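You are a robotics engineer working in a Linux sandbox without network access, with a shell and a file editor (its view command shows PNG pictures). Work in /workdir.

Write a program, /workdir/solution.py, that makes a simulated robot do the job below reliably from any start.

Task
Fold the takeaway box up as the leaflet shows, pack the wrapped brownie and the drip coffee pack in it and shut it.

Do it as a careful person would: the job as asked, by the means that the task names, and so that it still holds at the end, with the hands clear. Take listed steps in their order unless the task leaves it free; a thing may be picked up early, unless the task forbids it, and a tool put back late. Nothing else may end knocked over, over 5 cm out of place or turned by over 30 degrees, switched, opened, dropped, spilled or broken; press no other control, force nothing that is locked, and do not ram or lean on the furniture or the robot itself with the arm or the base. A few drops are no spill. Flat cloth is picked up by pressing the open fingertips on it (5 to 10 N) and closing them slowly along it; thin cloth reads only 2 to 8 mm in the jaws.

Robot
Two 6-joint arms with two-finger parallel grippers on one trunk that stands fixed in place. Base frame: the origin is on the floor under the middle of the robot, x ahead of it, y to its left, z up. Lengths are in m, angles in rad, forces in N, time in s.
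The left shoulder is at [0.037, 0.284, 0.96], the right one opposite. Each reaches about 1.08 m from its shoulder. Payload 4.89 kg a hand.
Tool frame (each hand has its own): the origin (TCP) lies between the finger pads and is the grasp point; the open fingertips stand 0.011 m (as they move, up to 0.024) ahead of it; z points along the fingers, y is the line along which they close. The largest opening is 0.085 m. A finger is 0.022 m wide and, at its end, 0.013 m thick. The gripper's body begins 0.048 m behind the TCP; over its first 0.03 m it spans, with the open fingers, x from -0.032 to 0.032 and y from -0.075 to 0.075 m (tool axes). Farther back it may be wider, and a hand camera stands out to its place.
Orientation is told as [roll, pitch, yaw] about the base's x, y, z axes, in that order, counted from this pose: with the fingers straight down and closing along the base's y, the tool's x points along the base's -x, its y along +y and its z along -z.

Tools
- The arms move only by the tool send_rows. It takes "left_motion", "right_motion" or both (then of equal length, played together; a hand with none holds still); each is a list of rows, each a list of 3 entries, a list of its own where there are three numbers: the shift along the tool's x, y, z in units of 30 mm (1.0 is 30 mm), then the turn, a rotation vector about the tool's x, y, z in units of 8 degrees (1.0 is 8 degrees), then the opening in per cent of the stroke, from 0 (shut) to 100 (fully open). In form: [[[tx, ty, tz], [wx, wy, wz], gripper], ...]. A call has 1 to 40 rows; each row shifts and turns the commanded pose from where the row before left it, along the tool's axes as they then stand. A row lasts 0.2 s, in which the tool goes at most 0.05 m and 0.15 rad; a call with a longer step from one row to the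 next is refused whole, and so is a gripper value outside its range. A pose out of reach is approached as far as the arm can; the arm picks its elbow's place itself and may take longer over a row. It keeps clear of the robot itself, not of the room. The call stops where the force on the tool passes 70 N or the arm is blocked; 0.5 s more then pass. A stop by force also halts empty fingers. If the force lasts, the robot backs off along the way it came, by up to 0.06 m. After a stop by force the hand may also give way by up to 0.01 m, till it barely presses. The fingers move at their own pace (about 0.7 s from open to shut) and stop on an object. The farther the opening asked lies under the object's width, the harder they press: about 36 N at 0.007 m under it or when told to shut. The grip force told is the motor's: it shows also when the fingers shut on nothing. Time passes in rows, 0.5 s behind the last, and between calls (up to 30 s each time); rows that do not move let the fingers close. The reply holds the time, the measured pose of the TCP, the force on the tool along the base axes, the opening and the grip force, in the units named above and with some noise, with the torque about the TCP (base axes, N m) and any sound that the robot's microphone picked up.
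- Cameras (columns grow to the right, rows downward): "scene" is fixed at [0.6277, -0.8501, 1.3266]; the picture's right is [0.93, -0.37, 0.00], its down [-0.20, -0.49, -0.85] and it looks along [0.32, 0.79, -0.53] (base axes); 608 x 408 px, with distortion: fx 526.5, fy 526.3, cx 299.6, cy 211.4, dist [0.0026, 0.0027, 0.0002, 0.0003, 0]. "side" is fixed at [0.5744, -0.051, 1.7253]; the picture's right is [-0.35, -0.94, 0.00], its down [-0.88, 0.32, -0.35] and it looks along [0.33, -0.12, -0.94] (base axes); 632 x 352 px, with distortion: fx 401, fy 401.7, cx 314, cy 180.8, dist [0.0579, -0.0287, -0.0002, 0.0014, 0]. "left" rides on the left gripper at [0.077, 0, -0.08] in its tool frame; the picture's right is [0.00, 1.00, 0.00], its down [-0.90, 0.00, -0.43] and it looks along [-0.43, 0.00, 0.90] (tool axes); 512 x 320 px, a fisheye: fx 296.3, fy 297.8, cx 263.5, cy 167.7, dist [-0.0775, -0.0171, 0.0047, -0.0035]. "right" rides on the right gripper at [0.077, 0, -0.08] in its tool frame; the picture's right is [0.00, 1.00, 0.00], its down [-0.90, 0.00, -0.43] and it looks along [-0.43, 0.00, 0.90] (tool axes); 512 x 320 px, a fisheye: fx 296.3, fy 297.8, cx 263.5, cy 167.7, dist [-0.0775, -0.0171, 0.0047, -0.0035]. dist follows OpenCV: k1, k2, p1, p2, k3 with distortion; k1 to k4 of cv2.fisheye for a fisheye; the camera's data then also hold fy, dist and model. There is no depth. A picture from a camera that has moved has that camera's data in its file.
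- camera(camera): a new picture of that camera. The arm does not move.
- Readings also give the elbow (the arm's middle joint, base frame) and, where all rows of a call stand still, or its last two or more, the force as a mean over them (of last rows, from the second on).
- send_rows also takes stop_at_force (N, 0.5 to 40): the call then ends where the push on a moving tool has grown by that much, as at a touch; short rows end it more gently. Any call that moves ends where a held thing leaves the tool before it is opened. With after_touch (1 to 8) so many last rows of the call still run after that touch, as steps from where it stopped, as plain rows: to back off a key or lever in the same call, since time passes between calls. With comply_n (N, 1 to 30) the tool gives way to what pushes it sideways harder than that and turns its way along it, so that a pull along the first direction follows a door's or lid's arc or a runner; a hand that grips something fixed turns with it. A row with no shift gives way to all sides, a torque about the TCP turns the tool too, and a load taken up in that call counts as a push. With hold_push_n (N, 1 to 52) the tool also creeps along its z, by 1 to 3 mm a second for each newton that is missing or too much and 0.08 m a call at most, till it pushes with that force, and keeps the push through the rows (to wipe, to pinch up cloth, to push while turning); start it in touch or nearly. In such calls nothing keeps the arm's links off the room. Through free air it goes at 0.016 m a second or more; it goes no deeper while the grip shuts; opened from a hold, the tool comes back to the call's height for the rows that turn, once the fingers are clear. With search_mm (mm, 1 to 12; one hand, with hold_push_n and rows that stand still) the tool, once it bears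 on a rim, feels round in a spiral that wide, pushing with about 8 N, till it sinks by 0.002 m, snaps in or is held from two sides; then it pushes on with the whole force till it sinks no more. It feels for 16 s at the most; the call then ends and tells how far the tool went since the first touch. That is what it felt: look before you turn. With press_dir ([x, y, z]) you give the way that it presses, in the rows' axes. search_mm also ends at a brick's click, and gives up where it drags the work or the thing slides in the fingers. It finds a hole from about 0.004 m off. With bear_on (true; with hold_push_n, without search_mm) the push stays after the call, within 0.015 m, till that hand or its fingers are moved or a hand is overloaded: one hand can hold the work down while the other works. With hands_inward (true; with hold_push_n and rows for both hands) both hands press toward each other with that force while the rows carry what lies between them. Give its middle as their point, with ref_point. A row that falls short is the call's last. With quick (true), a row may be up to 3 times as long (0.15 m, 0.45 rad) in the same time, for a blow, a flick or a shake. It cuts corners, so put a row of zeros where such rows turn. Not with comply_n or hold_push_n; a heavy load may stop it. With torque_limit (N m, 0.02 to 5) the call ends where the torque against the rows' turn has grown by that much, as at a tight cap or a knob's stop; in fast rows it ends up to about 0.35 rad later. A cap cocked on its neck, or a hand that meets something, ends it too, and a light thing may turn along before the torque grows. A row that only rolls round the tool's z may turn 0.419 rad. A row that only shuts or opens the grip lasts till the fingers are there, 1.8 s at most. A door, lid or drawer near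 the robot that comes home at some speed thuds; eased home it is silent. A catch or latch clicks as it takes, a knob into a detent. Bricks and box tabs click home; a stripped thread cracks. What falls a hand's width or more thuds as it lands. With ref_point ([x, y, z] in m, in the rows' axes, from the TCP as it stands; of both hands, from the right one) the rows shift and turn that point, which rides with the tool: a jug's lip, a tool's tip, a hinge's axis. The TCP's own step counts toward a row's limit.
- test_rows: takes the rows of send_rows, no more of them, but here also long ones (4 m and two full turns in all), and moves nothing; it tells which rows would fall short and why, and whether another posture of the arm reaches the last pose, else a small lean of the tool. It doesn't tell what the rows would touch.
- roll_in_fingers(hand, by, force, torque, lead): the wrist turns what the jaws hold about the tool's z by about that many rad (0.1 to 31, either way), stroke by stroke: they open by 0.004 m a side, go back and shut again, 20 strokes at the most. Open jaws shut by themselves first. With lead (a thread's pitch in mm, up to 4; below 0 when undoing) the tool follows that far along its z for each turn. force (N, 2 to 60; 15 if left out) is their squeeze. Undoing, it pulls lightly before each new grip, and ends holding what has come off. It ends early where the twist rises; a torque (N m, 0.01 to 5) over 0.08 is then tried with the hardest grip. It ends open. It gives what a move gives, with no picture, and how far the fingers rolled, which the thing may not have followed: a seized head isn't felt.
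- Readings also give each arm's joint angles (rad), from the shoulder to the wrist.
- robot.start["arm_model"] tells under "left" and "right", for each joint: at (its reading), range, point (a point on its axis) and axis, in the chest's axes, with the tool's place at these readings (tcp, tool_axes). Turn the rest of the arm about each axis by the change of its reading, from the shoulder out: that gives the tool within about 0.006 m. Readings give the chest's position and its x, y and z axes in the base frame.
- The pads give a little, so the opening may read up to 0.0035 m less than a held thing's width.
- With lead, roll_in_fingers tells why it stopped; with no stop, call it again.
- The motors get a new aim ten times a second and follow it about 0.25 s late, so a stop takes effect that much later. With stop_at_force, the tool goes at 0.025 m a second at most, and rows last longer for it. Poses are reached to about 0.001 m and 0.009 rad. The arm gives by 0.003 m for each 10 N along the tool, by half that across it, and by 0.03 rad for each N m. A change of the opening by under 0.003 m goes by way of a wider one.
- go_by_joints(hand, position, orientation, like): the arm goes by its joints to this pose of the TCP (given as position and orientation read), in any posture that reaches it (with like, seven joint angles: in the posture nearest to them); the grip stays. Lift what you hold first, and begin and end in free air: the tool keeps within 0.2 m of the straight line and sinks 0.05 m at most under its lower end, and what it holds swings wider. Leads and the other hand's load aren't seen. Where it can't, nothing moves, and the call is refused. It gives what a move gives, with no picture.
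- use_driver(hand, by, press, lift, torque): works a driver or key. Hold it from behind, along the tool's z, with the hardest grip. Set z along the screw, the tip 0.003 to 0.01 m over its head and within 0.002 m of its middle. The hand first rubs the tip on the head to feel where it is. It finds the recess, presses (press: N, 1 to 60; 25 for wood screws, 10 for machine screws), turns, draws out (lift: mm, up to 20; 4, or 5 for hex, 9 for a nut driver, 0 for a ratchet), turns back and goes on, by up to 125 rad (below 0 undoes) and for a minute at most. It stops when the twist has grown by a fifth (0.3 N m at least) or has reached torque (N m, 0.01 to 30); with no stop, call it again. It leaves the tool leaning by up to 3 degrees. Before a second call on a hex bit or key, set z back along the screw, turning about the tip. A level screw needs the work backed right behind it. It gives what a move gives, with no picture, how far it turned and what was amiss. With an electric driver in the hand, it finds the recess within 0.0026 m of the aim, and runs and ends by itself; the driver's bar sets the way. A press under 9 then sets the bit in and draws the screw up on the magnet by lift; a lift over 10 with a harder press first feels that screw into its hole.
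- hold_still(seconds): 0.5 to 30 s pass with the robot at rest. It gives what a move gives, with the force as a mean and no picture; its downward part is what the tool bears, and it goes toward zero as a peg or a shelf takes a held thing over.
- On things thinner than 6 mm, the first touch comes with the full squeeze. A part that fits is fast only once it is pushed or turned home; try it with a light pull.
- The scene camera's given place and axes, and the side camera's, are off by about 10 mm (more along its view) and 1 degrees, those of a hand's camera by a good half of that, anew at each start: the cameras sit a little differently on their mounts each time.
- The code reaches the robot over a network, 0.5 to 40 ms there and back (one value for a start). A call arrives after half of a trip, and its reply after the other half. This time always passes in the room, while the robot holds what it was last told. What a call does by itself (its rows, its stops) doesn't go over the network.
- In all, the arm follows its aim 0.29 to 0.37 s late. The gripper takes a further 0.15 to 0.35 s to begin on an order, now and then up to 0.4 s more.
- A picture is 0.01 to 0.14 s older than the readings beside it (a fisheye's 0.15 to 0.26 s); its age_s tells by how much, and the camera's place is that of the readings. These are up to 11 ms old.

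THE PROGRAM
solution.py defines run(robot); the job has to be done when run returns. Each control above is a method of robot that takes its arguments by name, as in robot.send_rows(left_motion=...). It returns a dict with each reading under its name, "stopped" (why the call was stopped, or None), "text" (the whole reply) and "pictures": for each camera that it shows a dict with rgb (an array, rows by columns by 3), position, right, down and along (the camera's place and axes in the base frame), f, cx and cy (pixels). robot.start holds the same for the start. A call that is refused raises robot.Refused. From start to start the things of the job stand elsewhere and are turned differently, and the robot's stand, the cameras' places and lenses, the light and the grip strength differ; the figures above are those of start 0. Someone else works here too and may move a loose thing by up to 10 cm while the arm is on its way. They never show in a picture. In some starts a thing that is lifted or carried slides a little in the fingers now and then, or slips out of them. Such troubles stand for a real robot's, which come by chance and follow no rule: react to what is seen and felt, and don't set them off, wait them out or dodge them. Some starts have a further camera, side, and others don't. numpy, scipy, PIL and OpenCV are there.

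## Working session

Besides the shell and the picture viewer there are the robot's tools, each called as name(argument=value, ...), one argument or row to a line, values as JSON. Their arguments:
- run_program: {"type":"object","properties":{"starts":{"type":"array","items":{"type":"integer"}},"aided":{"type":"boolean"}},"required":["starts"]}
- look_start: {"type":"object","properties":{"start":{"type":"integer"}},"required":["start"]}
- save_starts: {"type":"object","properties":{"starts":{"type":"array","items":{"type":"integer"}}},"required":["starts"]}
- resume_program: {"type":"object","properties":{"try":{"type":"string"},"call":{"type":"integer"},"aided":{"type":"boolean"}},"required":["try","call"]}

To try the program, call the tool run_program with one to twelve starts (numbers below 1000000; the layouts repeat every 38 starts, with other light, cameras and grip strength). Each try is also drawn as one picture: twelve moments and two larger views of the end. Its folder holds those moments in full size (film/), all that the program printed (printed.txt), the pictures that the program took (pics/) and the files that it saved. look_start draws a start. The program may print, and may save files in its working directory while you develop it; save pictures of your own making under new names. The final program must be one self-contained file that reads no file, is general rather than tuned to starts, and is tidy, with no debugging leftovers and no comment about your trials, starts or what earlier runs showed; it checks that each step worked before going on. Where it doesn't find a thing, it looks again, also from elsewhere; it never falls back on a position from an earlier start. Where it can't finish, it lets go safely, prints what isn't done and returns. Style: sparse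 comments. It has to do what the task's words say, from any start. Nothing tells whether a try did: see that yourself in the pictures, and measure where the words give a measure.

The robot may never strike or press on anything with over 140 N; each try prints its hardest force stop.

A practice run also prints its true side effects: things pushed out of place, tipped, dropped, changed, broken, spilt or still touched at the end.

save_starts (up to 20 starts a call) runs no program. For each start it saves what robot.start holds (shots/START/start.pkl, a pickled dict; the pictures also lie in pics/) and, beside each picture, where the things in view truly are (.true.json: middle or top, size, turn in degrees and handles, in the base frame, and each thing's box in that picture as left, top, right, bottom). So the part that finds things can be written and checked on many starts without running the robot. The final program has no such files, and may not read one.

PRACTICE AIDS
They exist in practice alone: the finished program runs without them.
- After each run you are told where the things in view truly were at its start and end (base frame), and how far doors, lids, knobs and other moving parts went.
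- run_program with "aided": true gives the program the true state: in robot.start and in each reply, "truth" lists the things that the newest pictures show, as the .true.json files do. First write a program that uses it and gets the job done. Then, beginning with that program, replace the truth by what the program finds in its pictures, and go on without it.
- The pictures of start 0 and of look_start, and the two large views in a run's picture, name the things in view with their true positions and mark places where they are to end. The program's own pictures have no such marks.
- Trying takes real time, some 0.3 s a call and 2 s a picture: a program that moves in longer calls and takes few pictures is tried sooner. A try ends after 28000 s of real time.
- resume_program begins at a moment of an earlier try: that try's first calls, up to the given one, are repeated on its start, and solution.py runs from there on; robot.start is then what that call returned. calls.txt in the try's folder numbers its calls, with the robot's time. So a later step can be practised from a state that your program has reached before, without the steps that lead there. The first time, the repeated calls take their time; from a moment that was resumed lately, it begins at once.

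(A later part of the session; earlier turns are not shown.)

```bash
cd /workdir; cat src/d_poses.py src/e_job.py src/g_run.py dev/wrap.py
```

```text
LID_HINGE = vec(43, 0, 59.8)
LID, FLAP = 84.5, 51.5
FINGERTIPS = vec(*[(a * x, b * y, z) for a in (1, -1) for b in (1, -1) for x, y, z in ((11, 6.35, 0), (9, 13, -4))])
ONE_FINGER = vec(*[(a * x, y, z) for a in (1, -1) for x, y, z in ((11, -3, 0), (11, 3.35, 0), (9, 10, -4))])
HOLD_FRONT = tip_at((-33, -20, 12), lean(-30), 85, x=11)
HOLD_REAR = tip_at((36, 70, 12), lean(), 85, x=-11)


def tips_on(point, normal, R):
    return tip_at(point - normal * (FINGERTIPS @ R.T @ normal).min(), R)


def finger_on(s, point, normal, R):
    return point - normal * (ONE_FINGER * (1, -s, 1) @ R.T @ normal).min()


def camera_pose(eye, target, spin=0, gap=0):
    along = unit(vec(*target) - eye)
    right = unit(heading(90 + spin) - along * (heading(90 + spin) @ along))
    R = turn(right, 25.5) @ frame(along, right)
    return Pose(vec(*eye) - R @ vec(77, 0, -80), R, gap)


def hold_side(s):
    return tip_at((0, 80 * s, 12), lean(), 85)


def lid_axes(back, lid):
    return vec(44, 0, HALF) + 58 * way(back), way(back + lid), way(back + lid + 90)


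def wing_edge(s, back, lid, press=0, tilt=20, up=0, v=97):
    hinge, along, inner = lid_axes(back, lid)
    point = hinge + (77 - (v - 78) * 0.327 - press) * along + s * v * V - HALF * inner
    return tip_at(point, turn(Z, 18 * s) @ lean(0, tilt * s), x=11, y=0 if up else 6.35 * s, up=up)


def lid_pinch(back, slope, gap=0, sink=1):
    hinge, along, inner = lid_axes(back, slope - back)
    R = frame(V - along, inner)
    return Pose(hinge + 62 * along - 50 * V - sink * Z, R, gap).back(24)


def front_edge(a, press=0, tilt=0, up=0):
    point = vec(-44, -50, HALF) + (58.3 - press) * way(180 - a) + HALF * way(270 - a)
    return tip_at(point, lean(-tilt), x=-11, up=up)


def front_face(s, a, tilt=45):
    R = lean(-min(tilt, np.interp(a, (60, 100, 150), (45, 35, 20))), s * np.interp(a, (60, 120), (0, 18)))
    point = vec(-44, 50 * s, HALF) + np.interp(a, (40, 90, 150), (50, 42, 44)) * way(180 - a) + HALF * way(270 - a)
    return tips_on(point, way(270 - a), R)


def ear_face(k, s, a, wall=90):
    """k is +1 for an ear of the back wall and -1 for one of the front wall."""
    up, inner = vec(k * cos(wall), 0, sin(wall)), vec(-k * sin(wall), 0, cos(wall))
    e = max(a, -4)
    along, normal = cos(e) * s * V + sin(e) * inner, sin(e) * s * V - cos(e) * inner
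    swing = 40 * vec(k * (sin(e) - sin(a)), s * (cos(a) - cos(e)), 0)
    R = turn(Z, -k * s * np.interp(a, (-30, 0, 60), (4, 12, 0))) @ lean(
        -k * np.interp(a, (60, 130), (0, 6)), s * np.interp(a, (-20, 0, 60, 130), (53, 51, 44, 28)))
    point = vec(44 * k, 85 * s, HALF) + 10 * up + np.interp(a, (0, 90), (30, 27)) * along + HALF * normal + swing
    return tips_on(point, normal, R).at_height(np.interp(a, (-50, -5, 30, 60, 100, 120, 150), (10, 5.5, 8, 13, 19, 19, 13)))


def side_point(s, outer, top, inner, reach):
    """A point on the outside of the side's inner wall, and the normal there."""
    def along(a):
        return vec(0, s * cos(a), sin(a))
    normal = along(outer + top + inner - 90)
    hinge = vec(0, 88 * s, HALF) + 58.3 * along(outer) + 6.7 * along(outer + top)
    return hinge + reach * along(outer + top + inner) + HALF * normal, normal


def side_edge(s, inner, press=0):
    return tip_at(side_point(s, 0, 0, inner, 59 - press)[0], lean(spin=-90 * s), x=-11)


def side_flat(s, outer, inner, lap=14):
    point = side_point(s, outer, 0, inner, 59)[0] + (0, s * lap * np.tan(np.radians(max(outer + inner - 90, 0))), -lap)
    return tip_at(point, lean(spin=-90 * s), x=-11)


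def side_face(s, outer, top, inner, reach, tilt, gap):
    R = lean(0, s * tilt)
    return tip_at(finger_on(s, *side_point(s, outer, top, inner, reach), R), R, gap, y=-s * (gap / 2 + 3))


def side_pinch(s, gap, z, tilt):
    width = max(gap, 9.7)
    return tip_at((0, s * (90.5 if gap else 89.5), z), lean(0, s * tilt), width, y=s * width / 2).opened(gap)


def wall_grip(s, gap=0):
    return tip_at((-8, 84.7 * s, 23), lean(-12), 9.7).opened(gap)


def wall_top(s):
    return tip_at((0, 89.5 * s, 61.3), lean(0, 25 * s, -90 * s), x=-2.7)


def flap_pinch(s, slope, a, gap=0):
    along = way(slope + a)
    R = frame(-cos(30) * s * V - sin(30) * along, -s * way(slope + a + 90))
    return Pose(LID_HINGE + LID * way(slope) + 24 * along + 48 * s * V, R, gap).back(24)


def wing_pinch(s, slope, a, gap=0):
    inner = way(slope + 90)
    along = s * cos(a) * V + sin(a) * inner
    R = frame(-cos(30) * along - sin(30) * way(slope), sin(a) * V - s * cos(a) * inner)
    return Pose(LID_HINGE + 46 * way(slope) + 77 * s * V + 20 * along, R, gap).back(24)


def wing_face(s, slope, a, gap=45):
    """With no gap given, the second finger backs the lid."""
    inner = way(slope + 90)
    R = frame(-cos(30) * s * V - sin(30) * way(slope), -s * inner)
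    normal = s * sin(a) * V - cos(a) * inner
    point = LID_HINGE + 50 * way(slope) + s * (77 + 35 * cos(a)) * V + 35 * sin(a) * inner + HALF * normal
    point = finger_on(s, point, normal, R)
    if gap is None:
        gap = (point - LID_HINGE) @ inner - 1
    return tip_at(point, R, gap, y=-s * (gap / 2 + 3))


def lid_back(s, slope):
    R = lean(0, 25 * s)
    if slope < 90:
        return tip_at(LID_HINGE + (LID + HALF) * way(slope) + 10 * s * V, R, x=11, up=18)
    return tips_on(LID_HINGE + 68 * way(slope) + HALF * way(slope - 90) + 16 * s * V, way(slope - 90), R)


def flap_tip(s, u, z, tilt):
    pose = tip_at((0, 32 * s, 0), lean(tilt, 18 * s)).at_height(z)
    corner = pose.p + pose.R @ vec(-11, 0, 24)
    contact = corner + pose.R[:, 2] * (z + 8 - corner[2]) / pose.R[2, 2]
    return pose.shift(u=u - contact[0])


def lid_top(s, u, z):
    return tip_at((u, 35 * s, 0), lean(0, 25 * s, -90 * s)).at_height(z)


def back_face(s, u):
    return tip_at((u, 0, 0), lean(0, 22 * s), x=11).at_height(45)


CREASES = [key for key in PANELS if key != 'floor']
EDGE_MARGIN = 25
MOUNT_SPREADS = {(camera, i): spread for camera in HAND.values() for i, spread in enumerate((5, 5, 5, 0.6, 0.6, 0.6, 0.5))}
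VIEWS = ((-100, 210, 250), (-150, 230, 330), (-20, 270, 300))


def table_edge(pictures, box):
    """A frame on the table's near edge, in front of the box, with its x pointing into the table."""
    grid = ground((box['x'], box['y']), 450, box['z'], 5)
    votes = vec(*[sample(picture.pale, picture.project(grid)) for picture in pictures])
    wood = cv2.morphologyEx(np.uint8((votes.min(0) < -0.5) & (votes.max(0) < 0.5)), cv2.MORPH_OPEN, np.ones((3, 3)))
    _, labels, stats, _ = cv2.connectedComponentsWithStats(wood)
    points = grid[labels == 1 + stats[1:, cv2.CC_STAT_AREA].argmax()] - placing(box)[1]
    gap, yaw = min((-(points @ heading(yaw)).min(), yaw) for yaw in range(-70, 71))
    return dict(zip('xyz', placing(box)[1] - gap * heading(yaw)), yaw=yaw)


class Job:
    """Keeps what is known of the box, the packs and the table, and the cameras' corrections."""

    def __init__(self, robot):
        self.robot, self.arms = robot, Arms(robot)
        self.mounts, self.items, self.box, self.table = {}, {}, {}, {}
        self.level, self.held = 0, None

    def picture(self, camera, reply=None):
        data = (reply or self.robot.camera(camera=camera))['pictures'][camera]
        return Picture(camera, data, self.mounts, {s: self.arms.measured(s) for s in HAND})

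    def settle(self, box):
        self.box = box
        self.arms.axes, self.arms.origin = placing(box | {'z': box['z'] + self.level})

    def find_blank(self, pictures, centre, heights):
        grids = [ground(centre, 560, z, 8) for z in heights]
        return search([(picture, picture.pale) for picture in pictures], box_shape, dict.fromkeys(CREASES, 0), grids, range(0, 360, 10))

    def strain(self, s, pose):
        pose = self.arms.world(pose)
        return strain(s, pose.p, pose.R[:, 2], self.table)

    def vantage(self, s, eye, target, spin=0):
        """The camera's pose, drawn toward the table's edge as far as the arm needs it."""
        inward = self.arms.axes.T @ heading(self.table['yaw'])
        poses = [camera_pose(eye - back * inward, target, spin, 85) for back in range(0, 241, 30)]
        return min(poses, key=lambda pose: max(self.strain(s, pose), 0.3))

    def easiest(self, s, poses, other):
        """The first of the poses that is within easy reach and clear of the other hand's pose."""
        def arm(s, pose):
            return s, self.arms.world(pose).p, self.arms.axes @ pose.R[:, 2]
        return min(poses, key=lambda pose: max(self.strain(s, pose) + crowding(arm(s, pose), arm(-s, other)), 0.3))

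    def view(self, s, eye=VIEWS[0]):
        yaw = self.table['yaw'] - self.box['yaw']
        spin = yaw if abs(yaw) > 55 else 0
        poses = [self.vantage(s, turn(Z, spin) @ ((vec(*eye) + shift) * (1, s, 1)), (30, 20 * s, 20), spin)
                 for shift in ((0, 0, 0), (0, 40, 0), (60, 30, 0), (0, 80, 0), (90, 70, 0))]
        return self.easiest(s, poses, self.arms.aim(-s))

    def park(self, s, other):
        self.arms.go(s, self.easiest(s, [Pose(vec(u, v * s, 180), lean(), 85) for v in (270, 340) for u in (-90, 0, 90)], other))

    def stereo(self, eye, target, spin=0):
        """Pictures from both hands, mirrored but for the spin."""
        shift = spin / 2 * V
        self.arms.move({s: [self.vantage(s, vec(*eye) * (1, s, 1) + shift - 110 * heading(spin),
                                         vec(*target) * (1, s, 1) + shift, spin)] for s in HAND}, wait=2)
        return [self.picture(camera) for camera in HAND.values()]

    def survey(self):
        """Finds the blank and the table's edge, and calibrates the hands' cameras on the blank."""
        arms, start = self.arms, self.robot.start
        pictures = [self.picture(camera, start) for camera in start['pictures']]
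        for attempt in range(4):
            score, box = self.find_blank(pictures, (750, 0), range(600, 901, 20))
            if score > 0.6:
                self.table = table_edge(pictures, box)
                arms.axes, arms.origin = placing(self.table)[0], placing(box)[1] + 68 * heading(box['yaw'])
                pictures = self.stereo((-80, 200, 330), (-10, 110, 0))
                for spin in (55, -55):
                    pictures += self.stereo((-30, 115, 250), (-20, 100, 0), spin)
                pictures += self.stereo((-60, 210, 250), (-40, 20, 0))
                box = self.find_blank(pictures, arms.origin, box['z'] + np.arange(-30, 31, 10))[1]
                box, shares = refine(pictures, box_shape, box, {'x': 20, 'y': 20, 'z': 20, 'yaw': 8} | MOUNT_SPREADS, (25, 16, 10, 6, 4, 3))
                if min(shares) > 0.55:
                    self.mounts = {key: box.pop(key) for key in MOUNT_SPREADS}
                    self.table = table_edge(pictures, box)
                    self.settle(box | {'yaw': wrap(box['yaw'])})
                    for name in SIZES:
                        self.spot(name, pictures, arms.origin, 560)
                    return
            arms.axes, arms.origin = np.eye(3), np.zeros(3)
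            arms.move({s: [Pose(vec(480, 200 * s - 80, 1000), lean(-20, spin=30 * (attempt - 1)), 85)] for s in HAND}, wait=2)
            pictures = [self.picture(camera) for camera in start['pictures']]
        raise Failed('the blank was not found')

    def fit_box(self, pictures, box, doubtful):
        for key in doubtful:
            box = scan(pictures, box_shape, box, {key: [box[key], *range(-60 if key == 'lid' or 'ear' in key else 0, 125, 6)]}, 4)
        spreads = {'x': 6, 'y': 6, 'yaw': 3} | {key: 8 for key in CREASES if box[key]}
        box, shares = refine(pictures, box_shape, box, spreads)
        return min(shares), box

    def refind_box(self, pictures, box):
        for step, count in ((15, 8), (5, 2)):
            box = scan(pictures, box_shape, box, {key: box[key] + step * np.arange(-count, count + 1) for key in 'xy'})
            box = scan(pictures, box_shape, box, {'yaw': box['yaw'] + step / 3 * np.arange(-count, count + 1)})
        return box

    def look(self, s, expected=None):
        """Measures the box's place and creases with a free hand; expected holds the creases just worked on."""
        expected, pictures = expected or {}, []
        for eye in VIEWS:
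            self.arms.go(s, self.view(s, eye), wait=2)
            pictures.append(self.picture(HAND[s]))
            guess = self.box | expected
            share, box = self.fit_box(pictures, guess, expected)
            if share < 0.55:
                share, box = max((share, box), self.fit_box(pictures, self.refind_box(pictures, guess), expected), key=lambda fit: fit[0])
            if share > 0.45:
                self.settle(box)
                for name in self.items:
                    self.spot(name, pictures, placing(self.items[name])[1], 170)
                return box
        raise Failed('the box was not recognised')

    def confirm(self, s, folds):
        """Checks that each crease rests within its tolerance of the angle expected."""
        box = self.look(s, {key: angle for key, (angle, _) in folds.items()})
        if any(abs(box[key] - angle) > tolerance for key, (angle, tolerance) in folds.items()):
            raise Failed('a fold does not stand as it should')

    def spot(self, name, pictures, centre, radius):
        """Looks for a pack on the board and notes its place if it is seen."""
        layers = []
        for picture in pictures:
            green = np.clip((picture.green / picture.red - 1) / 0.05, -1, 1) * (1 if name == 'coffee' else -1)
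            layers.append((picture, np.minimum(picture.pale, green) * picture.known * (1 - picture.outline(box_shape(self.box)))))
        z = self.box['z']
        score, item = search(layers, item_shape, {'size': SIZES[name]}, [ground(centre, radius, z + 11, 4)], range(0, 180, 10))
        if score < 0.45:
            return False
        item, shares = refine(pictures, item_shape, item | {'z': z}, {'x': 10, 'y': 10, 'yaw': 10}, (10, 6, 4, 3))
        if max(shares) > 0.45:
            self.items[name] = item
        return max(shares) > 0.45

    def seek(self, s, name):
        """Finds a pack from above where it was last seen, else anywhere around the box."""
        arms = self.arms
        places = [arms.axes.T @ (placing(self.items[name])[1] - arms.origin)] if name in self.items else []
        for place in places + [vec(170, 240 * s, 0), vec(30, 300 * s, 0)]:
            arms.go(s, self.vantage(s, place + (-170, 0, 270), place), wait=2)
            if self.spot(name, [self.picture(HAND[s])], arms.origin + arms.axes @ place, 300):
                return True
        return False

    def free(self, s):
        if self.arms.bearing[s]:
            self.arms.let_go(s)
            self.look(s)

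    def hold(self, s, pose, force, *via):
        """Presses the box down with one hand, at 9 mm under the pose, and checks that with the other."""
        arms = self.arms
        if arms.bearing[s]:
            if np.linalg.norm((arms.pose(s).p - pose.p)[:2]) < 5:
                return
            arms.lift(s, 40)
        self.free(-s)
        for _ in range(4):
            far = np.linalg.norm(arms.aim(s).p - pose.p) > 130
            arms.arrive(s, *[pose.shift(z=90)] * int(far), *via, pose.shift(z=8), pose)
            touched = arms.touch(s, pose.height() - 16)
            error = arms.pose(s).height() - pose.height() + 9.2
            if touched and abs(error) < 4:
                arms.bear(s, force)
                arms.relax(s, force)
                self.look(-s)
                if np.linalg.norm((arms.pose(s).p - pose.p)[:2]) < 4:
                    self.level += error * (pose.height() < 20)
                    self.held = s, force, pose
                    return self.settle(self.box)
            arms.lift(s, 70)
            self.look(-s)
            via = [pose.shift(z=70)]
        raise Failed('the box could not be held down')

    def hardship(self, step, places):
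        """How hard the step's poses are for the arms with the box at each place (x, y, yaw)."""
        turns = Rotation.from_rotvec(np.outer(places[:, 2], Z), degrees=True).as_matrix()
        centres = places * (1, 1, 0) + self.box['z'] * Z
        hold, *works = [(s, centres + turns @ pose.p, turns @ pose.R[:, 2])
                        for s, pose in ((-step.s, step.hold), *[(step.s, pose) for pose in step.poses])]
        return np.max([strain(*work, self.table) + crowding(work, hold) for work in works], axis=0) + strain(*hold, self.table)

    def best_place(self, steps):
        """A place for the box, near its present one, that suits the first of the steps and if it can the others."""
        axes, origin = placing(self.table)
        now = vec(self.box['x'], self.box['y'], self.box['yaw'])
        places = vec(now, *[(*(origin + axes @ (depth, across, 0))[:2], self.table['yaw'] + yaw) for depth, across, yaw
                            in product(range(70, 155, 12), range(-160, 161, 20), range(-50, 41, 6))])
        yaws = places[:, 2] - self.table['yaw']
        margins = (places[:, :2] - origin[:2]) @ axes[:2, 0] - 44 * cos(yaws) - 88 * np.abs(sin(yaws))
        cost = np.maximum(EDGE_MARGIN - margins, 0) + np.maximum(np.abs(yaws) - 55, 0) + self.hardship(steps[0], places)
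        if cost[0] > 0.8:
            cost += np.linalg.norm((places - now) / (200, 100, 50), axis=1)
            cost += sum(np.minimum(self.hardship(step, places), 2) * 0.4 for step in steps[1:5])
            now = places[cost.argmin()]
        return dict(zip(('x', 'y', 'yaw'), now))

    def slide(self, s, goal, force):
        """Drags the box along the board with the hand that holds it."""
        arms, box = self.arms, self.box
        grip, path = arms.aim(s), []
        change = {key: goal[key] - box[key] for key in goal}
        count = int(np.ceil(np.linalg.norm(vec(*change.values()) / (6, 6, 3))))
        for share in np.linspace(0, 1, count + 1)[1:]:
            axes, origin = placing(box | {key: box[key] + share * change[key] for key in goal})
            path.append(arms.local(Pose(origin + axes @ grip.p, axes @ grip.R, grip.gap)))
        arms.push(s, path, min(force, 20), wait=2, bear_on=True)
        self.settle(box | goal)
        arms.bear(s, force, 4)
        arms.relax(s, force)

    def station(self, steps):
        """Drags the held box to where the next steps are within reach."""
        for _ in range(3):
            (s, force, pose), goal = self.held, self.best_place(steps)
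            if np.linalg.norm([goal[key] - self.box[key] for key in goal]) < 7:
                return
            self.slide(s, goal, force)
            self.look(-s)
            if pose:
                self.hold(s, pose, force)

    def pinch(self, s, low, high, what):
        if not low < self.arms.grip(s, 0) < high:
            raise Failed(what + ' was missed')


class Step(NamedTuple):
    """s is the working hand, hold the other hand's pose, and poses are those that are hardest to reach."""
    words: str
    action: object
    s: object
    hold: Pose = None
    poses: tuple = ()


def ear_step(s):
    start = ear_face(1, s, -50).shift(u=9)
    return Step(f'fold the {HAND[s]} ears', fold_ears, s, hold_side(-s), (start.shift(v=60 * s, z=60), start.shift(v=35 * s), hold_side(s).shift(z=95)))


def side_steps(s, hold):
    return (Step(f'raise the {HAND[s]} side', raise_side, s, hold, (side_flat(s, 92, 38), side_edge(s, 0).shift(z=120))),
            Step(f'lock the {HAND[s]} side', lock_side, s, hold, (side_face(s, 40, 0, 10, 8, 66, 0).shift(v=70 * s, z=70), side_pinch(s, 28, 16, 2))))


def wing_step(s):
    return Step(f'fold the {HAND[s]} wing', fold_wing, s, wall_grip(-s), (wing_face(s, 44, 28).back(30), wing_pinch(s, 44, 90)))


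STEPS = (Step('find the blank', lambda job, s: job.survey(), RIGHT),
         Step('hold the blank', hold_blank, RIGHT),
         Step('lift the lid', lift_lid, RIGHT, HOLD_FRONT, (wing_edge(RIGHT, 0, 0, -9).shift(z=30), wing_edge(RIGHT, 30, 30, 0, 35).shift(15, -70, 60))),
         Step('raise the back wall', raise_back, RIGHT, HOLD_FRONT, (lid_pinch(20, 60).shift(-20, -130, 20), lid_pinch(75, 48), lid_pinch(75, 48).shift(-10, -90, 10))),
         Step('raise the front wall', raise_front, RIGHT, HOLD_REAR, (front_edge(0).shift(z=30), front_edge(40))),
         ear_step(RIGHT), ear_step(LEFT),
         Step('square the walls', square_walls, LEFT, hold_side(RIGHT), (wing_edge(LEFT, 78, -45, -20, 35, 16), wing_edge(LEFT, 78, -45, -20, 35, 16).shift(v=70), front_face(LEFT, 60, 25).shift(u=-10))),
         *side_steps(LEFT, hold_side(RIGHT)), *side_steps(RIGHT, wall_grip(LEFT)),
         Step('fold the flap', fold_flap, RIGHT, wall_grip(LEFT), (flap_pinch(RIGHT, 47, 0).shift(v=-60),)),
         wing_step(RIGHT), wing_step(LEFT),
         Step('free the tray', free_tray, LEFT, wall_top(RIGHT), (lid_back(LEFT, 34).shift(12, 0, 20), lid_back(LEFT, 34).shift(12, 110, 20), flap_tip(LEFT, -50, 90, 24), back_face(LEFT, 70).shift(z=50))),
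         Step('pack the coffee', pack, 'coffee'),
         Step('pack the brownie', pack, 'brownie'),
         Step('swing the lid', swing_lid, LEFT),
         Step('tuck the flap', tuck_flap, LEFT),
         Step('square the box', square_box, LEFT))


def do_step(job, index):
    step = STEPS[index]
    if step.poses and any(job.arms.bearing.values()):
        job.station([later for later in STEPS[index:] if later.poses])
    step.action(job, step.s)


# ---- development wrapper ----
import pickle, time, traceback
NAMES = {'front wall': 'front', 'back wall': 'back', 'lid': 'lid', 'tuck flap': 'flap'}
for _s, _n in HAND.items():
    NAMES.update({f'{_n} front ear': ('ear', -1, _s), f'{_n} back ear': ('ear', 1, _s), f'{_n} outer wall': ('outer', _s), f'{_n} wall top': ('top', _s), f'{_n} inner wall': ('inner', _s), f'{_n} lid wing': ('wing', _s)})


def short(k):
    return k if isinstance(k, str) else (k[0][0] + ('F' if k[1] < 0 else 'B') * (len(k) == 3) + 'RL'[k[-1] > 0])


class Spy:
    def __init__(self, robot, calls):
        self.r, self.start, self.calls, self.truth, self.fresh, self.last, self.log = robot, robot.start, calls, {}, {}, robot.start, open('log.txt', 'w')
        self.job, self.shots = None, []
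        self.note(robot.start)

    def note(self, rep):
        self.fresh = {}
        for t in rep.get('truth') or []:
            n = t['name'].replace('takeaway box ', '')
            self.fresh[NAMES.get(n, n)] = t
        self.truth.update(self.fresh)

    def __getattr__(self, name):
        def call(**kw):
            rep = getattr(self.r, name)(**kw)
            self.calls += 1
            self.note(rep)
            if name == 'camera':
                self.shots.append((self.calls, kw['camera'], rep['pictures'][kw['camera']], {s: tuple(self.job.arms.measured(s)) for s in HAND}))
                return rep
            self.last = rep
            a = self.job.arms; keep = a.last; a.last = rep
            ex = [l for l in rep['text'].split('\n') if 'heard' in l or 'short by' in l]
            import sys
            f = sys._getframe(1); where = []
            while f:
                if f.f_code.co_name not in ('move', 'go', 'arrive', 'call', 'run', '<module>', '<lambda>') and f.f_globals is globals(): where.append(f'{f.f_code.co_name}:{f.f_lineno}')
                f = f.f_back
            self.log.write(f"{self.calls} t={rep['clock']:.0f} {'<'.join(where[:3])} " + ' '.join(
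                f"{HAND[s][0]}{'*' * (HAND[s] + '_motion' in kw)} p={np.round(a.pose(s).p).astype(int).tolist()} h={a.pose(s).height():.1f} g={a.gap(s):.1f}/{rep[HAND[s] + '_grasp_force']:.0f} F={np.round(a.force(s)).astype(int).tolist()}".replace(', ', ',') for s in HAND)
                + ' ' + ','.join(f"{short(k)}={t['now']:.0f}" for k, t in self.fresh.items() if abs(t.get('now', 0)) > 1) + f" {rep['stopped'] or ''} {' '.join(ex)[:150]}\n")
            self.log.flush()
            a.last = keep
            return rep
        return call


def box_error(spy, box):
    t = spy.truth.get('takeaway box')
    if not t:
        return None
    d = turn(Z, box['yaw']).T @ (placing(box)[1] - 1000 * vec(*t['centre']) + 1.5 * Z)
    return vec(d[0], d[1], box['z'] + spy.job.level - 748, wrap(box['yaw'] - t['yaw'] - 90))


def report(job, tag):
    spy, box = job.robot, job.box
    e = box_error(spy, box)
    its = ' '.join(f"{n[:3]}{np.round([i['x'] - 1e3 * t['centre'][0], i['y'] - 1e3 * t['centre'][1], wrap(i['yaw'] - t['yaw'], 180)]).astype(int).tolist()}" for n, i in job.items.items() for k, t in spy.fresh.items() if isinstance(k, str) and n in k)
    print(f"#{spy.calls} t={spy.last['clock']:.0f} {tag} at {box['x']:.0f},{box['y']:.0f},{box['yaw']:.0f} err", None if e is None else np.round(e, 1).tolist(), its,
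          ' '.join(f"{short(k)}={box[k]:.0f}/{'%.0f' % spy.fresh[k]['now'] if k in spy.fresh else '?'}" for k in CREASES if box[k] or k in spy.fresh and abs(spy.fresh[k]['now']) > 4).replace(', ', ','))


class DevJob(Job):
    def fit_box(self, pictures, box, doubtful):
        r = super().fit_box(pictures, box, doubtful)
        spy = self.robot
        shots = [(n, c, {k: v for k, v in d.items() if k != 'rgb'}, h) for n, c, d, h in spy.shots[-len(pictures):]]
        pickle.dump(dict(shots=shots, mounts=self.mounts, guess=box, doubtful=doubtful, fit=r, truth=spy.truth, fresh=list(spy.fresh), table=self.table, items=self.items), open(f'look_{spy.calls:04d}.pkl', 'wb'))
        self.share = max(self.share, r[0]) if getattr(self, 'share_at', None) == spy.calls else r[0]
        self.share_at = spy.calls
        return r

    def look(self, s, *a, **k):
        r = super().look(s, *a, **k)
        report(self, f'look {self.share:.2f}')
        return r

    def survey(self):
        try:
            super().survey()
        finally:
            pickle.dump(dict(shots=[(n, c, {k: v for k, v in d.items() if k != 'rgb'}, h) for n, c, d, h in self.robot.shots], truth=self.robot.truth), open('survey.pkl', 'wb'))
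        report(self, 'survey')
        print('table', {k: round(float(v)) for k, v in self.table.items()}, 'mounts', np.round(list(self.mounts.values()), 1).tolist(), list(self.items))


def plain(x):
    if isinstance(x, Pose):
        return ('Pose', x.p.tolist(), x.R.tolist(), float(x.gap))
    if isinstance(x, tuple):
        return tuple(map(plain, x))
    if isinstance(x, dict):
        return {k: plain(v) for k, v in x.items()}
    return round(float(x), 3) if isinstance(x, (float, np.floating, np.integer)) else x


def run(robot):
    spy = Spy(robot, RESUME['calls'] if RESUME else 0)
    job = spy.job = DevJob(spy)
    t0 = time.time()
    if RESUME:
        job.__dict__.update(RESUME['job'])
        job.settle(job.box)
        if job.held and job.held[2]:
            job.held = (*job.held[:2], Pose(vec(*job.held[2][1]), vec(*job.held[2][2]), job.held[2][3]))
        job.arms.bearing = RESUME['bearing']
        for s in HAND:
            job.arms.aims[s] = job.arms.aims[s].opened(RESUME['gaps'][s])
    if 'experiment' in globals():
        return experiment(job, spy)
    try:
        for i in range(RESUME['step'] if RESUME else 0, min(LAST + 1, len(STEPS))):
            what = STEPS[i].words
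            state = dict(calls=spy.calls, step=i, job={k: plain(v) for k, v in job.__dict__.items() if k not in ('robot', 'arms', 'share', 'share_at')}, bearing=job.arms.bearing, gaps={s: float(job.arms.aims[s].gap) for s in HAND})
            open(f'state_{i:02d}.txt', 'w').write(repr(state))
            print(f'== {i} {what} (call {spy.calls})')
            do_step(job, i)
        state = dict(calls=spy.calls, step=i + 1, job={k: plain(v) for k, v in job.__dict__.items() if k not in ('robot', 'arms', 'share', 'share_at')}, bearing=job.arms.bearing, gaps={s: float(job.arms.aims[s].gap) for s in HAND})
        open(f'state_{i + 1:02d}.txt', 'w').write(repr(state))
    except Exception as err:
        print('FAILED at call', spy.calls, repr(err)[:300], [f'{f.name}:{f.lineno}' for f in traceback.extract_tb(err.__traceback__)][1:])
        spy.camera(camera='scene')
    print('real', round(time.time() - t0), 'sim', spy.last['clock'])
```

```bash
cd /workdir; cat src/f_steps.py
```

```text
def lift_edge(arms, s, edge, inward, force, angles):
    """Lifts a flat panel by the friction of a fingertip's side pressed against its cut edge."""
    def go(a, press, step):
        arms.go(s, edge(a, press).shift(z=-0.8), step=step)
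        return -arms.force(s) @ inward

    start = edge(0, -9).shift(z=6)
    arms.go(s, start.shift(z=110), start.shift(z=30))
    for _ in range(4):
        arms.arrive(s, start.shift(z=15), start)
        press, push = -1.5, go(0, -6, 5)
        while push < force - 1.5 and press < 14:
            press += 2.5
            push = go(0, press, 3)
        for a in (3, 8, 14, 20):
            press += np.clip((force - push) / 3, -1.5, 1.5)
            push = go(a, press, 8)
            if push < 2.5:
                break
        else:
            arms.go(s, *[edge(a, np.interp(a, (20, 60), (press, 3))) for a in angles], step=8)
            return
        arms.go(s, edge(a, -14))
    raise Failed('a panel could not be lifted')


def hold_blank(job, s):
    """Turns the blank till its lid points away from the robot and holds it by its floor."""
    for _ in range(3):
        if abs(job.box['yaw'] - job.table['yaw']) < 55:
            return job.hold(-s, HOLD_FRONT, 40, HOLD_FRONT.shift(z=60))
        goal = job.best_place(STEPS[2:7])
        pose = tip_at((0, 0, 12), lean(spin=(goal['yaw'] - job.box['yaw']) / 2), 85)
        job.hold(-s, pose, 20)
        job.slide(-s, goal, 20)
        job.free(-s)
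    raise Failed('the blank could not be turned')


def lift_lid(job, s):
    arms = job.arms
    job.hold(LEFT, HOLD_FRONT, 40, HOLD_FRONT.shift(z=60))
    clear_way(job, s)

    def edge(a, press):
        return wing_edge(s, 0, a, press)

    def under(back, lid, press=0):
        return wing_edge(s, back, lid, press, 35, 12, 95)

    lift_edge(arms, s, edge, -U, 12, range(25, 51, 5))
    arms.go(s, edge(40, 4), edge(30, 4), edge(25, 4).shift(u=14), under(0, 20, -12))
    arms.go(s, under(0, 20, 4), step=4)
    arms.go(s, *[under(*k, 3) for k in ((3, 28), (10, 35), (20, 42), (30, 48), (40, 53), (50, 58), (65, 65))], step=8)
    arms.go(s, under(50, 55), under(35, 40), under(30, 30).shift(15, -40, 15), under(30, 30).shift(15, -70, 60))
    job.confirm(s, {'back': (22, 12), 'lid': (40, 18)})


def raise_back(job, s):
    arms = job.arms
    job.hold(LEFT, HOLD_FRONT, 40, HOLD_FRONT.shift(z=60))
    back, slope = job.box['back'], job.box['back'] + job.box['lid']
    ready = lid_pinch(back, slope, 85, 0)
    arms.arrive(s, ready.shift(-20, -130, 20), ready.shift(v=-90))
    arms.go(s, ready, step=15)
    job.pinch(s, 1.5, 6, 'the lid')
    arms.go(s, *[lid_pinch(*k) for k in ((40, 70), (60, 80), (90, 88), (105, 85), (120, 80), (138, 75), (148, 72)) if k[0] > back], step=10)
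    arms.go(s, *[lid_pinch(back, 72) for back in (156, 162, 168)], step=5)
    arms.dwell()
    arms.go(s, *[lid_pinch(*k) for k in ((150, 68), (135, 66), (120, 62), (100, 58), (75, 48))], step=10)
    free = lid_pinch(75, 48, 70, 0)
    arms.go(s, free, wait=3)
    arms.go(s, free.shift(-10, -90, 10), free.shift(-30, -130, 50))
    job.confirm(s, {'back': (80, 18), 'lid': (-40, 25), ('ear', 1, LEFT): (-30, 90), ('ear', 1, RIGHT): (-30, 90)})


def raise_front(job, s):
    arms = job.arms
    job.hold(LEFT, HOLD_REAR, 40, HOLD_REAR.shift(u=-30, z=20), HOLD_REAR.shift(u=-20))
    arms.go(s, front_edge(0).shift(-10, -90, 120))
    if job.box['front'] < 35:
        lift_edge(arms, s, front_edge, U, 11, (25, 33, 40))
        arms.go(s, front_edge(30, 4), front_edge(20, 4).shift(u=-12), front_edge(15, -10, 20, 7))
        arms.go(s, *[front_edge(*k, 7) for k in ((15, 3, 20), (22, 3, 28), (30, 2, 36), (38, 2, 45))], step=5)
    else:
        arms.go(s, front_face(s, 35).shift(-20, 0, 60), front_face(s, 35).shift(u=-20))
    arms.go(s, *[front_face(s, a) for a in range(45, 151, 15)], step=10)
    arms.go(s, front_face(s, 160), front_face(s, 170), step=5)
    arms.dwell()
    arms.go(s, *[front_face(s, a) for a in (160, 140, 120, 100, 80, 70)], step=10)
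    arms.go(s, front_face(s, 70).shift(-20, -70, 40))
    job.confirm(s, {'front': (88, 16), ('ear', -1, LEFT): (-15, 90), ('ear', -1, RIGHT): (-15, 90)})


def fold_ear(job, k, s):
    arms = job.arms

    def face(a):
        return ear_face(k, s, a, np.interp(a, (100, 160), (90, 87)))

    start = face(-50).shift(u=9 * k)
    arms.go(s, start.shift(v=60 * s, z=60), start.shift(v=50 * s, z=35), start.shift(v=35 * s, z=6))
    arms.go(s, start)
    for part in ((-50, -38, -25, -12, 0), (15, 30, 45, 60), (75, 88), (105,), (120, 135, 150, 154)):
        arms.go(s, *map(face, part), step=8)
    arms.dwell()
    arms.go(s, *map(face, (135, 110, 90, 75)), face(75).shift(v=55 * s, z=30), step=12)


def fold_ears(job, s):
    job.hold(-s, hold_side(-s), 35)
    clear_way(job, s)
    for k in (-1, 1):
        fold_ear(job, k, s)
    job.confirm(s, {('ear', -1, s): (90, 25), ('ear', 1, s): (90, 25)})


def square_walls(job, s):
    arms = job.arms
    job.hold(-s, hold_side(-s), 35)
    start = front_face(s, 60, 25)
    arms.go(s, start.shift(-10, 110, 60), start.shift(-10, 110, 30), start.shift(u=-10), start, front_face(s, 74, 25))
    arms.go(s, front_face(s, 84, 25), front_face(s, 97, 25), step=3, stop_at_force=4)
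    arms.go(s, front_face(s, 75, 25), step=6)

    def under(back, lid, press=0):
        return wing_edge(s, back, lid, press, 35, 16)

    arms.go(s, start.shift(-10, 110, 60), under(78, -45, -20).shift(v=70), under(78, -45, -20))
    arms.go(s, under(78, -45), under(92, -45), under(92, -25), step=6)
    arms.go(s, under(88, -45, -10), under(88, -45, -15).shift(v=70), step=12)
    job.confirm(s, {'front': (90, 8), 'back': (90, 8)})


def hold_opposite(job, s):
    if s == LEFT:
        job.hold(RIGHT, hold_side(RIGHT), 35)
    else:
        take_wall(job, LEFT)


def raise_side(job, s):
    arms = job.arms
    hold_opposite(job, s)
    clear_way(job, s)
    lift_edge(arms, s, lambda a, press: side_edge(s, a, press), -s * V, 12, (25, 33, 40, 48, 54))
    arms.go(s, side_edge(s, 40, 1), side_edge(s, 25, -4), side_flat(s, 0, 16).shift(v=10 * s))
    arms.go(s, *[side_flat(s, *k) for k in ((0, 16), (2, 22), (8, 28), (18, 34), (30, 40), (48, 42), (60, 42), (75, 40), (92, 38))], step=8)
    arms.dwell()
    arms.go(s, side_flat(s, 70, 30), side_flat(s, 50, 20), side_flat(s, 45, 15).shift(v=25 * s), side_flat(s, 45, 15).shift(v=45 * s, z=60))
    job.confirm(s, {('outer', s): (50, 18), ('top', s): (5, 40), ('inner', s): (20, 40)})


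def lock_side(job, s):
    arms = job.arms
    hold_opposite(job, s)
    start = side_face(s, 40, 0, 10, 8, 66, 0)
    arms.go(s, start.shift(v=70 * s, z=70), start.shift(v=70 * s, z=45), start.shift(v=30 * s, z=-5))

    def roll(*stages):
        arms.go(s, *[side_face(s, *k) for k in stages], step=6)

    roll((40, 0, 15, 8, 66, 0), (52, 0, 20, 8, 66, 0), (62, 0, 20, 8, 60, 0))
    roll((72, 0, 20, 8, 52, 0), (82, 0, 20, 8, 44, 0), (88, 1, 22, 8, 38, 0))
    roll((88, 1, 22, 8, 38, 48), (88, 1, 22, 8, 38, 48))
    roll((90, 35, 28, 8, 36, 48), (90, 65, 30, 9, 30, 48))
    roll((90, 95, 32, 10, 20, 48), (90, 108, 36, 11, 16, 48))
    arms.dwell(5)
    roll((90, 88, 48, 20, 16, 48), (90, 80, 58, 32, 14, 48))
    clicks = arms.clicks
    for k in ((38, 25, 7), (28, 16, 2), (20, 11, 0)):
        arms.go(s, side_pinch(s, *k), step=5, wait=3)
    arms.go(s, side_pinch(s, 0, 11, 0), step=5)
    arms.grip(s, 0)
    for _ in range(4):
        if arms.gap(s) > 11.5:
            arms.go(s, side_pinch(s, 0, 12, 7).shift(v=2 * s), side_pinch(s, 0, 13, 7).shift(v=2 * s), step=2, wait=2)
        if arms.gap(s) > 11.5:
            arms.go(s, side_pinch(s, 0, 11, 0), step=2, wait=2)
    job.pinch(s, 7.5, 14, 'the doubled side wall')
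    while arms.clicks == clicks and arms.force(s)[2] < 50 and arms.pose(s).height() > 4:
        arms.go(s, arms.aim(s).shift(z=-4), step=2)
    arms.go(s, arms.pose(s).opened(0), step=5)
    arms.grip(s, 30, 3)
    arms.go(s, arms.aim(s).shift(z=75))
    job.confirm(s, {('outer', s): (90, 10), ('top', s): (85, 90), ('inner', s): (95, 90)})
    if arms.clicks == clicks:
        raise Failed('the side wall did not click home')


def take_wall(job, s):
    """Holds the tray by a finished side wall."""
    arms = job.arms
    if arms.bearing[s]:
        return
    job.free(-s)
    arms.arrive(s, wall_grip(s, 30).back(110), wall_grip(s, 30).back(60))
    if not arms.go(s, wall_grip(s, 30), step=5, stop_at_force=6):
        raise Failed('the side wall was missed')
    job.pinch(s, 7.5, 12, 'the side wall')
    arms.bear(s, 12, 3)
    job.held = s, 12, None
    job.look(-s)


def fold_flap(job, s):
    arms = job.arms
    take_wall(job, LEFT)
    ready = flap_pinch(s, job.box['back'] + job.box['lid'], job.box['flap'], 70)
    arms.go(s, ready.shift(-30, -110, 20), ready.shift(v=-60))
    arms.go(s, ready, step=12)
    job.pinch(s, 1.5, 6, 'the flap')
    arms.go(s, *[flap_pinch(s, 47, a) for a in range(10, 101, 10) if a > job.box['flap']], step=10)
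    arms.dwell(5)
    arms.go(s, flap_pinch(s, 47, 85), flap_pinch(s, 47, 70), flap_pinch(s, 42, 55))
    arms.grip(s, 45, 3)
    arms.go(s, arms.aim(s).shift(v=-75))
    job.confirm(s, {'lid': (-48, 25), 'flap': (56, 20)})


def fold_wing(job, s):
    arms = job.arms
    take_wall(job, -s)
    if job.box['wing', s] < 35:
        ready = wing_pinch(s, job.box['back'] + job.box['lid'], job.box['wing', s], 55)
        arms.go(s, ready.shift(-30, 100 * s, 20), ready.shift(v=55 * s))
        arms.go(s, ready, step=12)
        job.pinch(s, 1.5, 6, 'the wing')
        arms.go(s, *[wing_pinch(s, 44, a) for a in range(10, 91, 10)], step=10)
        arms.dwell(4)
        arms.go(s, *[wing_pinch(s, 44, a) for a in (78, 64, 51)])
        arms.grip(s, 36, 3)
        arms.go(s, arms.aim(s).back(45), wing_pinch(s, 44, 30, 45).back(50).shift(v=15 * s))
    arms.go(s, wing_face(s, 44, 28).back(30))
    arms.go(s, *[wing_face(s, 44, a) for a in (33, 48, 62, 75, 90, 105, 120)], step=8)
    arms.go(s, *[wing_face(s, 44, a, None) for a in (135, 147, 160)], step=5, wait=3)
    arms.dwell()
    arms.go(s, wing_face(s, 34, 160, None), step=5)
    arms.go(s, wing_face(s, 40, 135), wing_face(s, 42, 110), wing_face(s, 42, 80), wing_face(s, 42, 80).back(50), step=8)
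    job.confirm(s, {'lid': (-52, 25), ('wing', s): (95, 15)})


def free_tray(job, s):
    job.free(-s)
    for s in HAND:
        job.park(s, wall_top(-s).shift(z=90))


def on_board(job, name):
    """A pack's middle and the direction of its length, in the box's frame."""
    item, arms = job.items[name], job.arms
    return arms.axes.T @ (placing(item)[1] - arms.origin), item['yaw'] - job.box['yaw']


def pack_corners(name, middle, yaw):
    return middle + item_shape({'x': 0, 'y': 0, 'z': 0, 'yaw': yaw, 'size': SIZES[name]})[0]


def in_way(name, middle, yaw, margin=0):
    """Whether a pack lies where the hands work low over the board."""
    corners = pack_corners(name, middle, yaw)[:4]
    rim = np.linspace(corners, np.roll(corners, 1, axis=0), 5).reshape(-1, 3)
    return any(((rim[:, 0] > near - margin) & (rim[:, 0] < far + margin) & (np.abs(rim[:, 1]) < width + margin)).any()
               for near, far, width in ((-115, 115, 240), (-20, 20, 305), (0, 240, 140)))


def best_grip(job, s, name, middle, yaw):
    """The easier grip of a pack's two ends, with its strain."""
    shoulder = job.arms.axes.T @ (SHOULDER * (1, s, 1) - job.arms.origin)
    grips = [item_grip(name, middle, along) for along in (heading(yaw), -heading(yaw)) if along @ unit(middle - shoulder) > -0.3]
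    return min(((job.strain(s, grip.shift(z=45)) + 0.1 * np.linalg.norm(grip.p - shoulder) / 50, grip) for grip in grips), key=lambda pair: pair[0])


def best_shove(job, s, name, fault):
    """The start and end of a push along the board after which fault(middle, yaw) is least."""
    (middle, yaw), (axes, origin), options = on_board(job, name), placing(job.table), []
    for bearing, distance in product(range(0, 360, 20), (30, 55, 80, 110)):
        push, goal = heading(bearing), middle + distance * heading(bearing)
        depth, across, _ = ((job.arms.origin + pack_corners(name, goal, yaw) @ job.arms.axes.T - origin) @ axes).T
        cost = fault(goal, yaw) + distance / 100 + max(30 - depth.min(), depth.max() - 415, np.abs(across).max() - 365, 0) / 5
        rear = ((pack_corners(name, middle, yaw) - middle) @ push).min()
        for tilt in (0, 20, 40):
            R = lean(-tilt, spin=0)
            start = tip_at(middle + (rear - 21 - tilt / 4) * push, turn(Z, wrap(bearing, 180)) @ R, 30).at_height(5)
            end = start.shift(*(distance + 10) * push)
            crowding = max(190 - abs(start.p[1]), 0) / 10 * (start.p[0] < 200)
            options.append((cost + crowding + tilt / 100 + job.strain(s, start.shift(z=45)) + job.strain(s, end), start, end))
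    return min(options, key=lambda option: option[0])[1:]


def approach(job, s, name, plan):
    """Hovers over the first pose of plan() until the pack is seen to lie as planned, then returns the plan."""
    arms = job.arms
    for _ in range(6):
        before, pose = placing(job.items[name])[1], plan()[0]
        arms.arrive(s, *[pose.shift(z=100)] * int(np.linalg.norm(arms.aim(s).p - pose.p) > 90), pose.shift(z=40), wait=1)
        if job.spot(name, [job.picture(HAND[s])], before, 160):
            if np.linalg.norm(placing(job.items[name])[1] - before) < 12:
                return plan()
        else:
            arms.go(s, pose.shift(z=100))
            if not job.seek(s, name):
                break
    raise Failed(f'the {name} was not found')


def shove(job, s, name, fault):
    arms = job.arms
    start, end = approach(job, s, name, lambda: best_shove(job, s, name, fault))
    arms.go(s, start.shift(z=40))
    arms.go(s, start.shift(z=22))
    if not arms.touch(s, 5):
        arms.go(s, end, step=5, stop_at_force=6)
    arms.go(s, arms.aim(s).shift(*6 * unit(start.p - end.p)), arms.aim(s).shift(z=100))
    job.seek(s, name)


def clear_way(job, s):
    for name in list(job.items):
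        for _ in range(3):
            middle, yaw = on_board(job, name)
            if middle[1] * s > 0 and in_way(name, middle, yaw):
                shove(job, s, name, lambda middle, yaw: 5 * in_way(name, middle, yaw, 15))


def item_grip(name, middle, along):
    """The hand leans back along the pack, so that the pack's far end hangs low under an upright hand."""
    tilt = GRIP_TILTS[name]
    R = frame(along * sin(tilt) - Z * cos(tilt), np.cross(Z, along))
    return tip_at(middle - along * (SIZES[name][0] / 2 - 22), R, 47).at_height(2).opened(75)


def item_place(s, z, gap):
    return tip_at((0, 14 * s, z), lean(spin=-90 * s), 47).opened(gap)


def pack(job, name):
    arms, width = job.arms, SIZES[name][1]
    if name not in job.items and not any(job.seek(s, name) for s in HAND):
        raise Failed(f'the {name} was not found')
    s = LEFT if on_board(job, name)[0][1] > 0 else RIGHT
    job.seek(s, name)
    for _ in range(3):
        if job.strain(s, best_grip(job, s, name, *on_board(job, name))[1]) > 1:
            shove(job, s, name, lambda middle, yaw: 3 * job.strain(s, best_grip(job, s, name, middle, yaw)[1]))
    grip, = approach(job, s, name, lambda: best_grip(job, s, name, *on_board(job, name))[1:])
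    arms.go(s, grip.shift(z=25))
    arms.go(s, grip, step=5, stop_at_force=4)
    gap = width - 5
    arms.grip(s, gap, 5)
    print('grip', arms.gap(s), arms.last[HAND[s] + '_grasp_force'])
    arms.carrying = True
    held, over = grip.opened(gap), item_place(s, 125, gap)
    beside = over.shift(v=140 * s)
    half_way = Pose((held.p + beside.p) / 2 * (1, 1, 0) + 105 * Z, lean(), gap)
    arms.arrive(s, held.shift(z=35), half_way, beside, over, item_place(s, 85, gap), step=25)
    print('grip', arms.gap(s), arms.last[HAND[s] + '_grasp_force'])
    job.picture(HAND[s])
    arms.go(s, item_place(s, 47, gap), step=4, stop_at_force=2.5)
    arms.carrying = False
    arms.grip(s, width + 4, 5)
    arms.go(s, arms.aim(s).shift(z=6), step=6)
    arms.grip(s, 30)
    arms.go(s, arms.aim(s).shift(z=90))
    job.picture(HAND[s])
    del job.items[name]
    job.look(s)
    job.park(s, wall_top(-s).shift(z=90))


def swing_lid(job, s):
    arms = job.arms
    job.hold(RIGHT, wall_top(RIGHT).shift(z=8), 30, wall_top(RIGHT).shift(v=-50, z=80))
    start = lid_back(s, 34).shift(u=12)
    arms.go(s, start.shift(-40, 150, 60), start.shift(v=110, z=20), start)
    arms.go(s, *[lid_back(s, a) for a in (40, 52, 65, 78, 91, 105, 120, 135, 150, 160, 168)], step=10)
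    arms.dwell()
    arms.go(s, lid_back(s, 150), lid_back(s, 130), lid_back(s, 120).shift(z=25), step=10)
    job.look(s, {'lid': 48})


def tuck_flap(job, s):
    arms = job.arms
    slope = job.box['back'] + job.box['lid']
    u, _, z = LID_HINGE + LID * way(slope) + FLAP * way(slope + job.box['flap'])
    start = flap_tip(s, u - 14, z - 15, 24)
    arms.arrive(s, start.shift(-25, 80, 60), start.shift(-20, 0, 40), start)
    arms.go(s, *[flap_tip(s, u + a * (-38 - u), z - 15 + b * (79 - z), tilt)
                 for a, b, tilt in ((0, 0, 24), (0.27, 0.48, 20), (0.62, 0.83, 12), (1, 1, 2))], step=5)
    arms.bear(s, 15)
    arms.lift(RIGHT)
    arms.go(RIGHT, lid_top(RIGHT, 10, 125).shift(v=-55), lid_top(RIGHT, 10, 125))
    arms.go(RIGHT, *[lid_top(RIGHT, *k) for k in ((10, 100), (8, 90), (6, 82), (4, 76))], step=4)
    arms.lift(s, 8)
    arms.go(s, arms.aim(s).shift(-25, 0, 4), arms.aim(s).shift(-25, 90, 50))
    arms.go(RIGHT, *[lid_top(RIGHT, *k) for k in ((0, 70), (-3, 66), (-6, 63), (-8, 60), (-8, 58))], step=4)
    arms.dwell()
    arms.lift(RIGHT, 25)
    arms.go(RIGHT, wall_top(RIGHT).shift(v=-30, z=50))
    job.look(s, {'back': 82, 'lid': 99, 'flap': 79})


def square_box(job, s):
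    arms = job.arms
    job.hold(RIGHT, wall_top(RIGHT).shift(z=8), 30)
    arms.go(s, back_face(s, 70).shift(v=60, z=70), back_face(s, 70).shift(z=30), back_face(s, 70))
    for u in (54, 49, 46, 44.5, 43):
        arms.go(s, back_face(s, u), step=4)
        if arms.force(s)[0] > 4.5:
            break
    arms.dwell(4)
    arms.go(s, back_face(s, 62), step=5)
    arms.go(s, back_face(s, 62).shift(z=60))
    arms.lift(RIGHT)
    job.park(RIGHT, arms.aim(s))
    job.look(s, {'back': 90, 'lid': 91, 'flap': 88})
```

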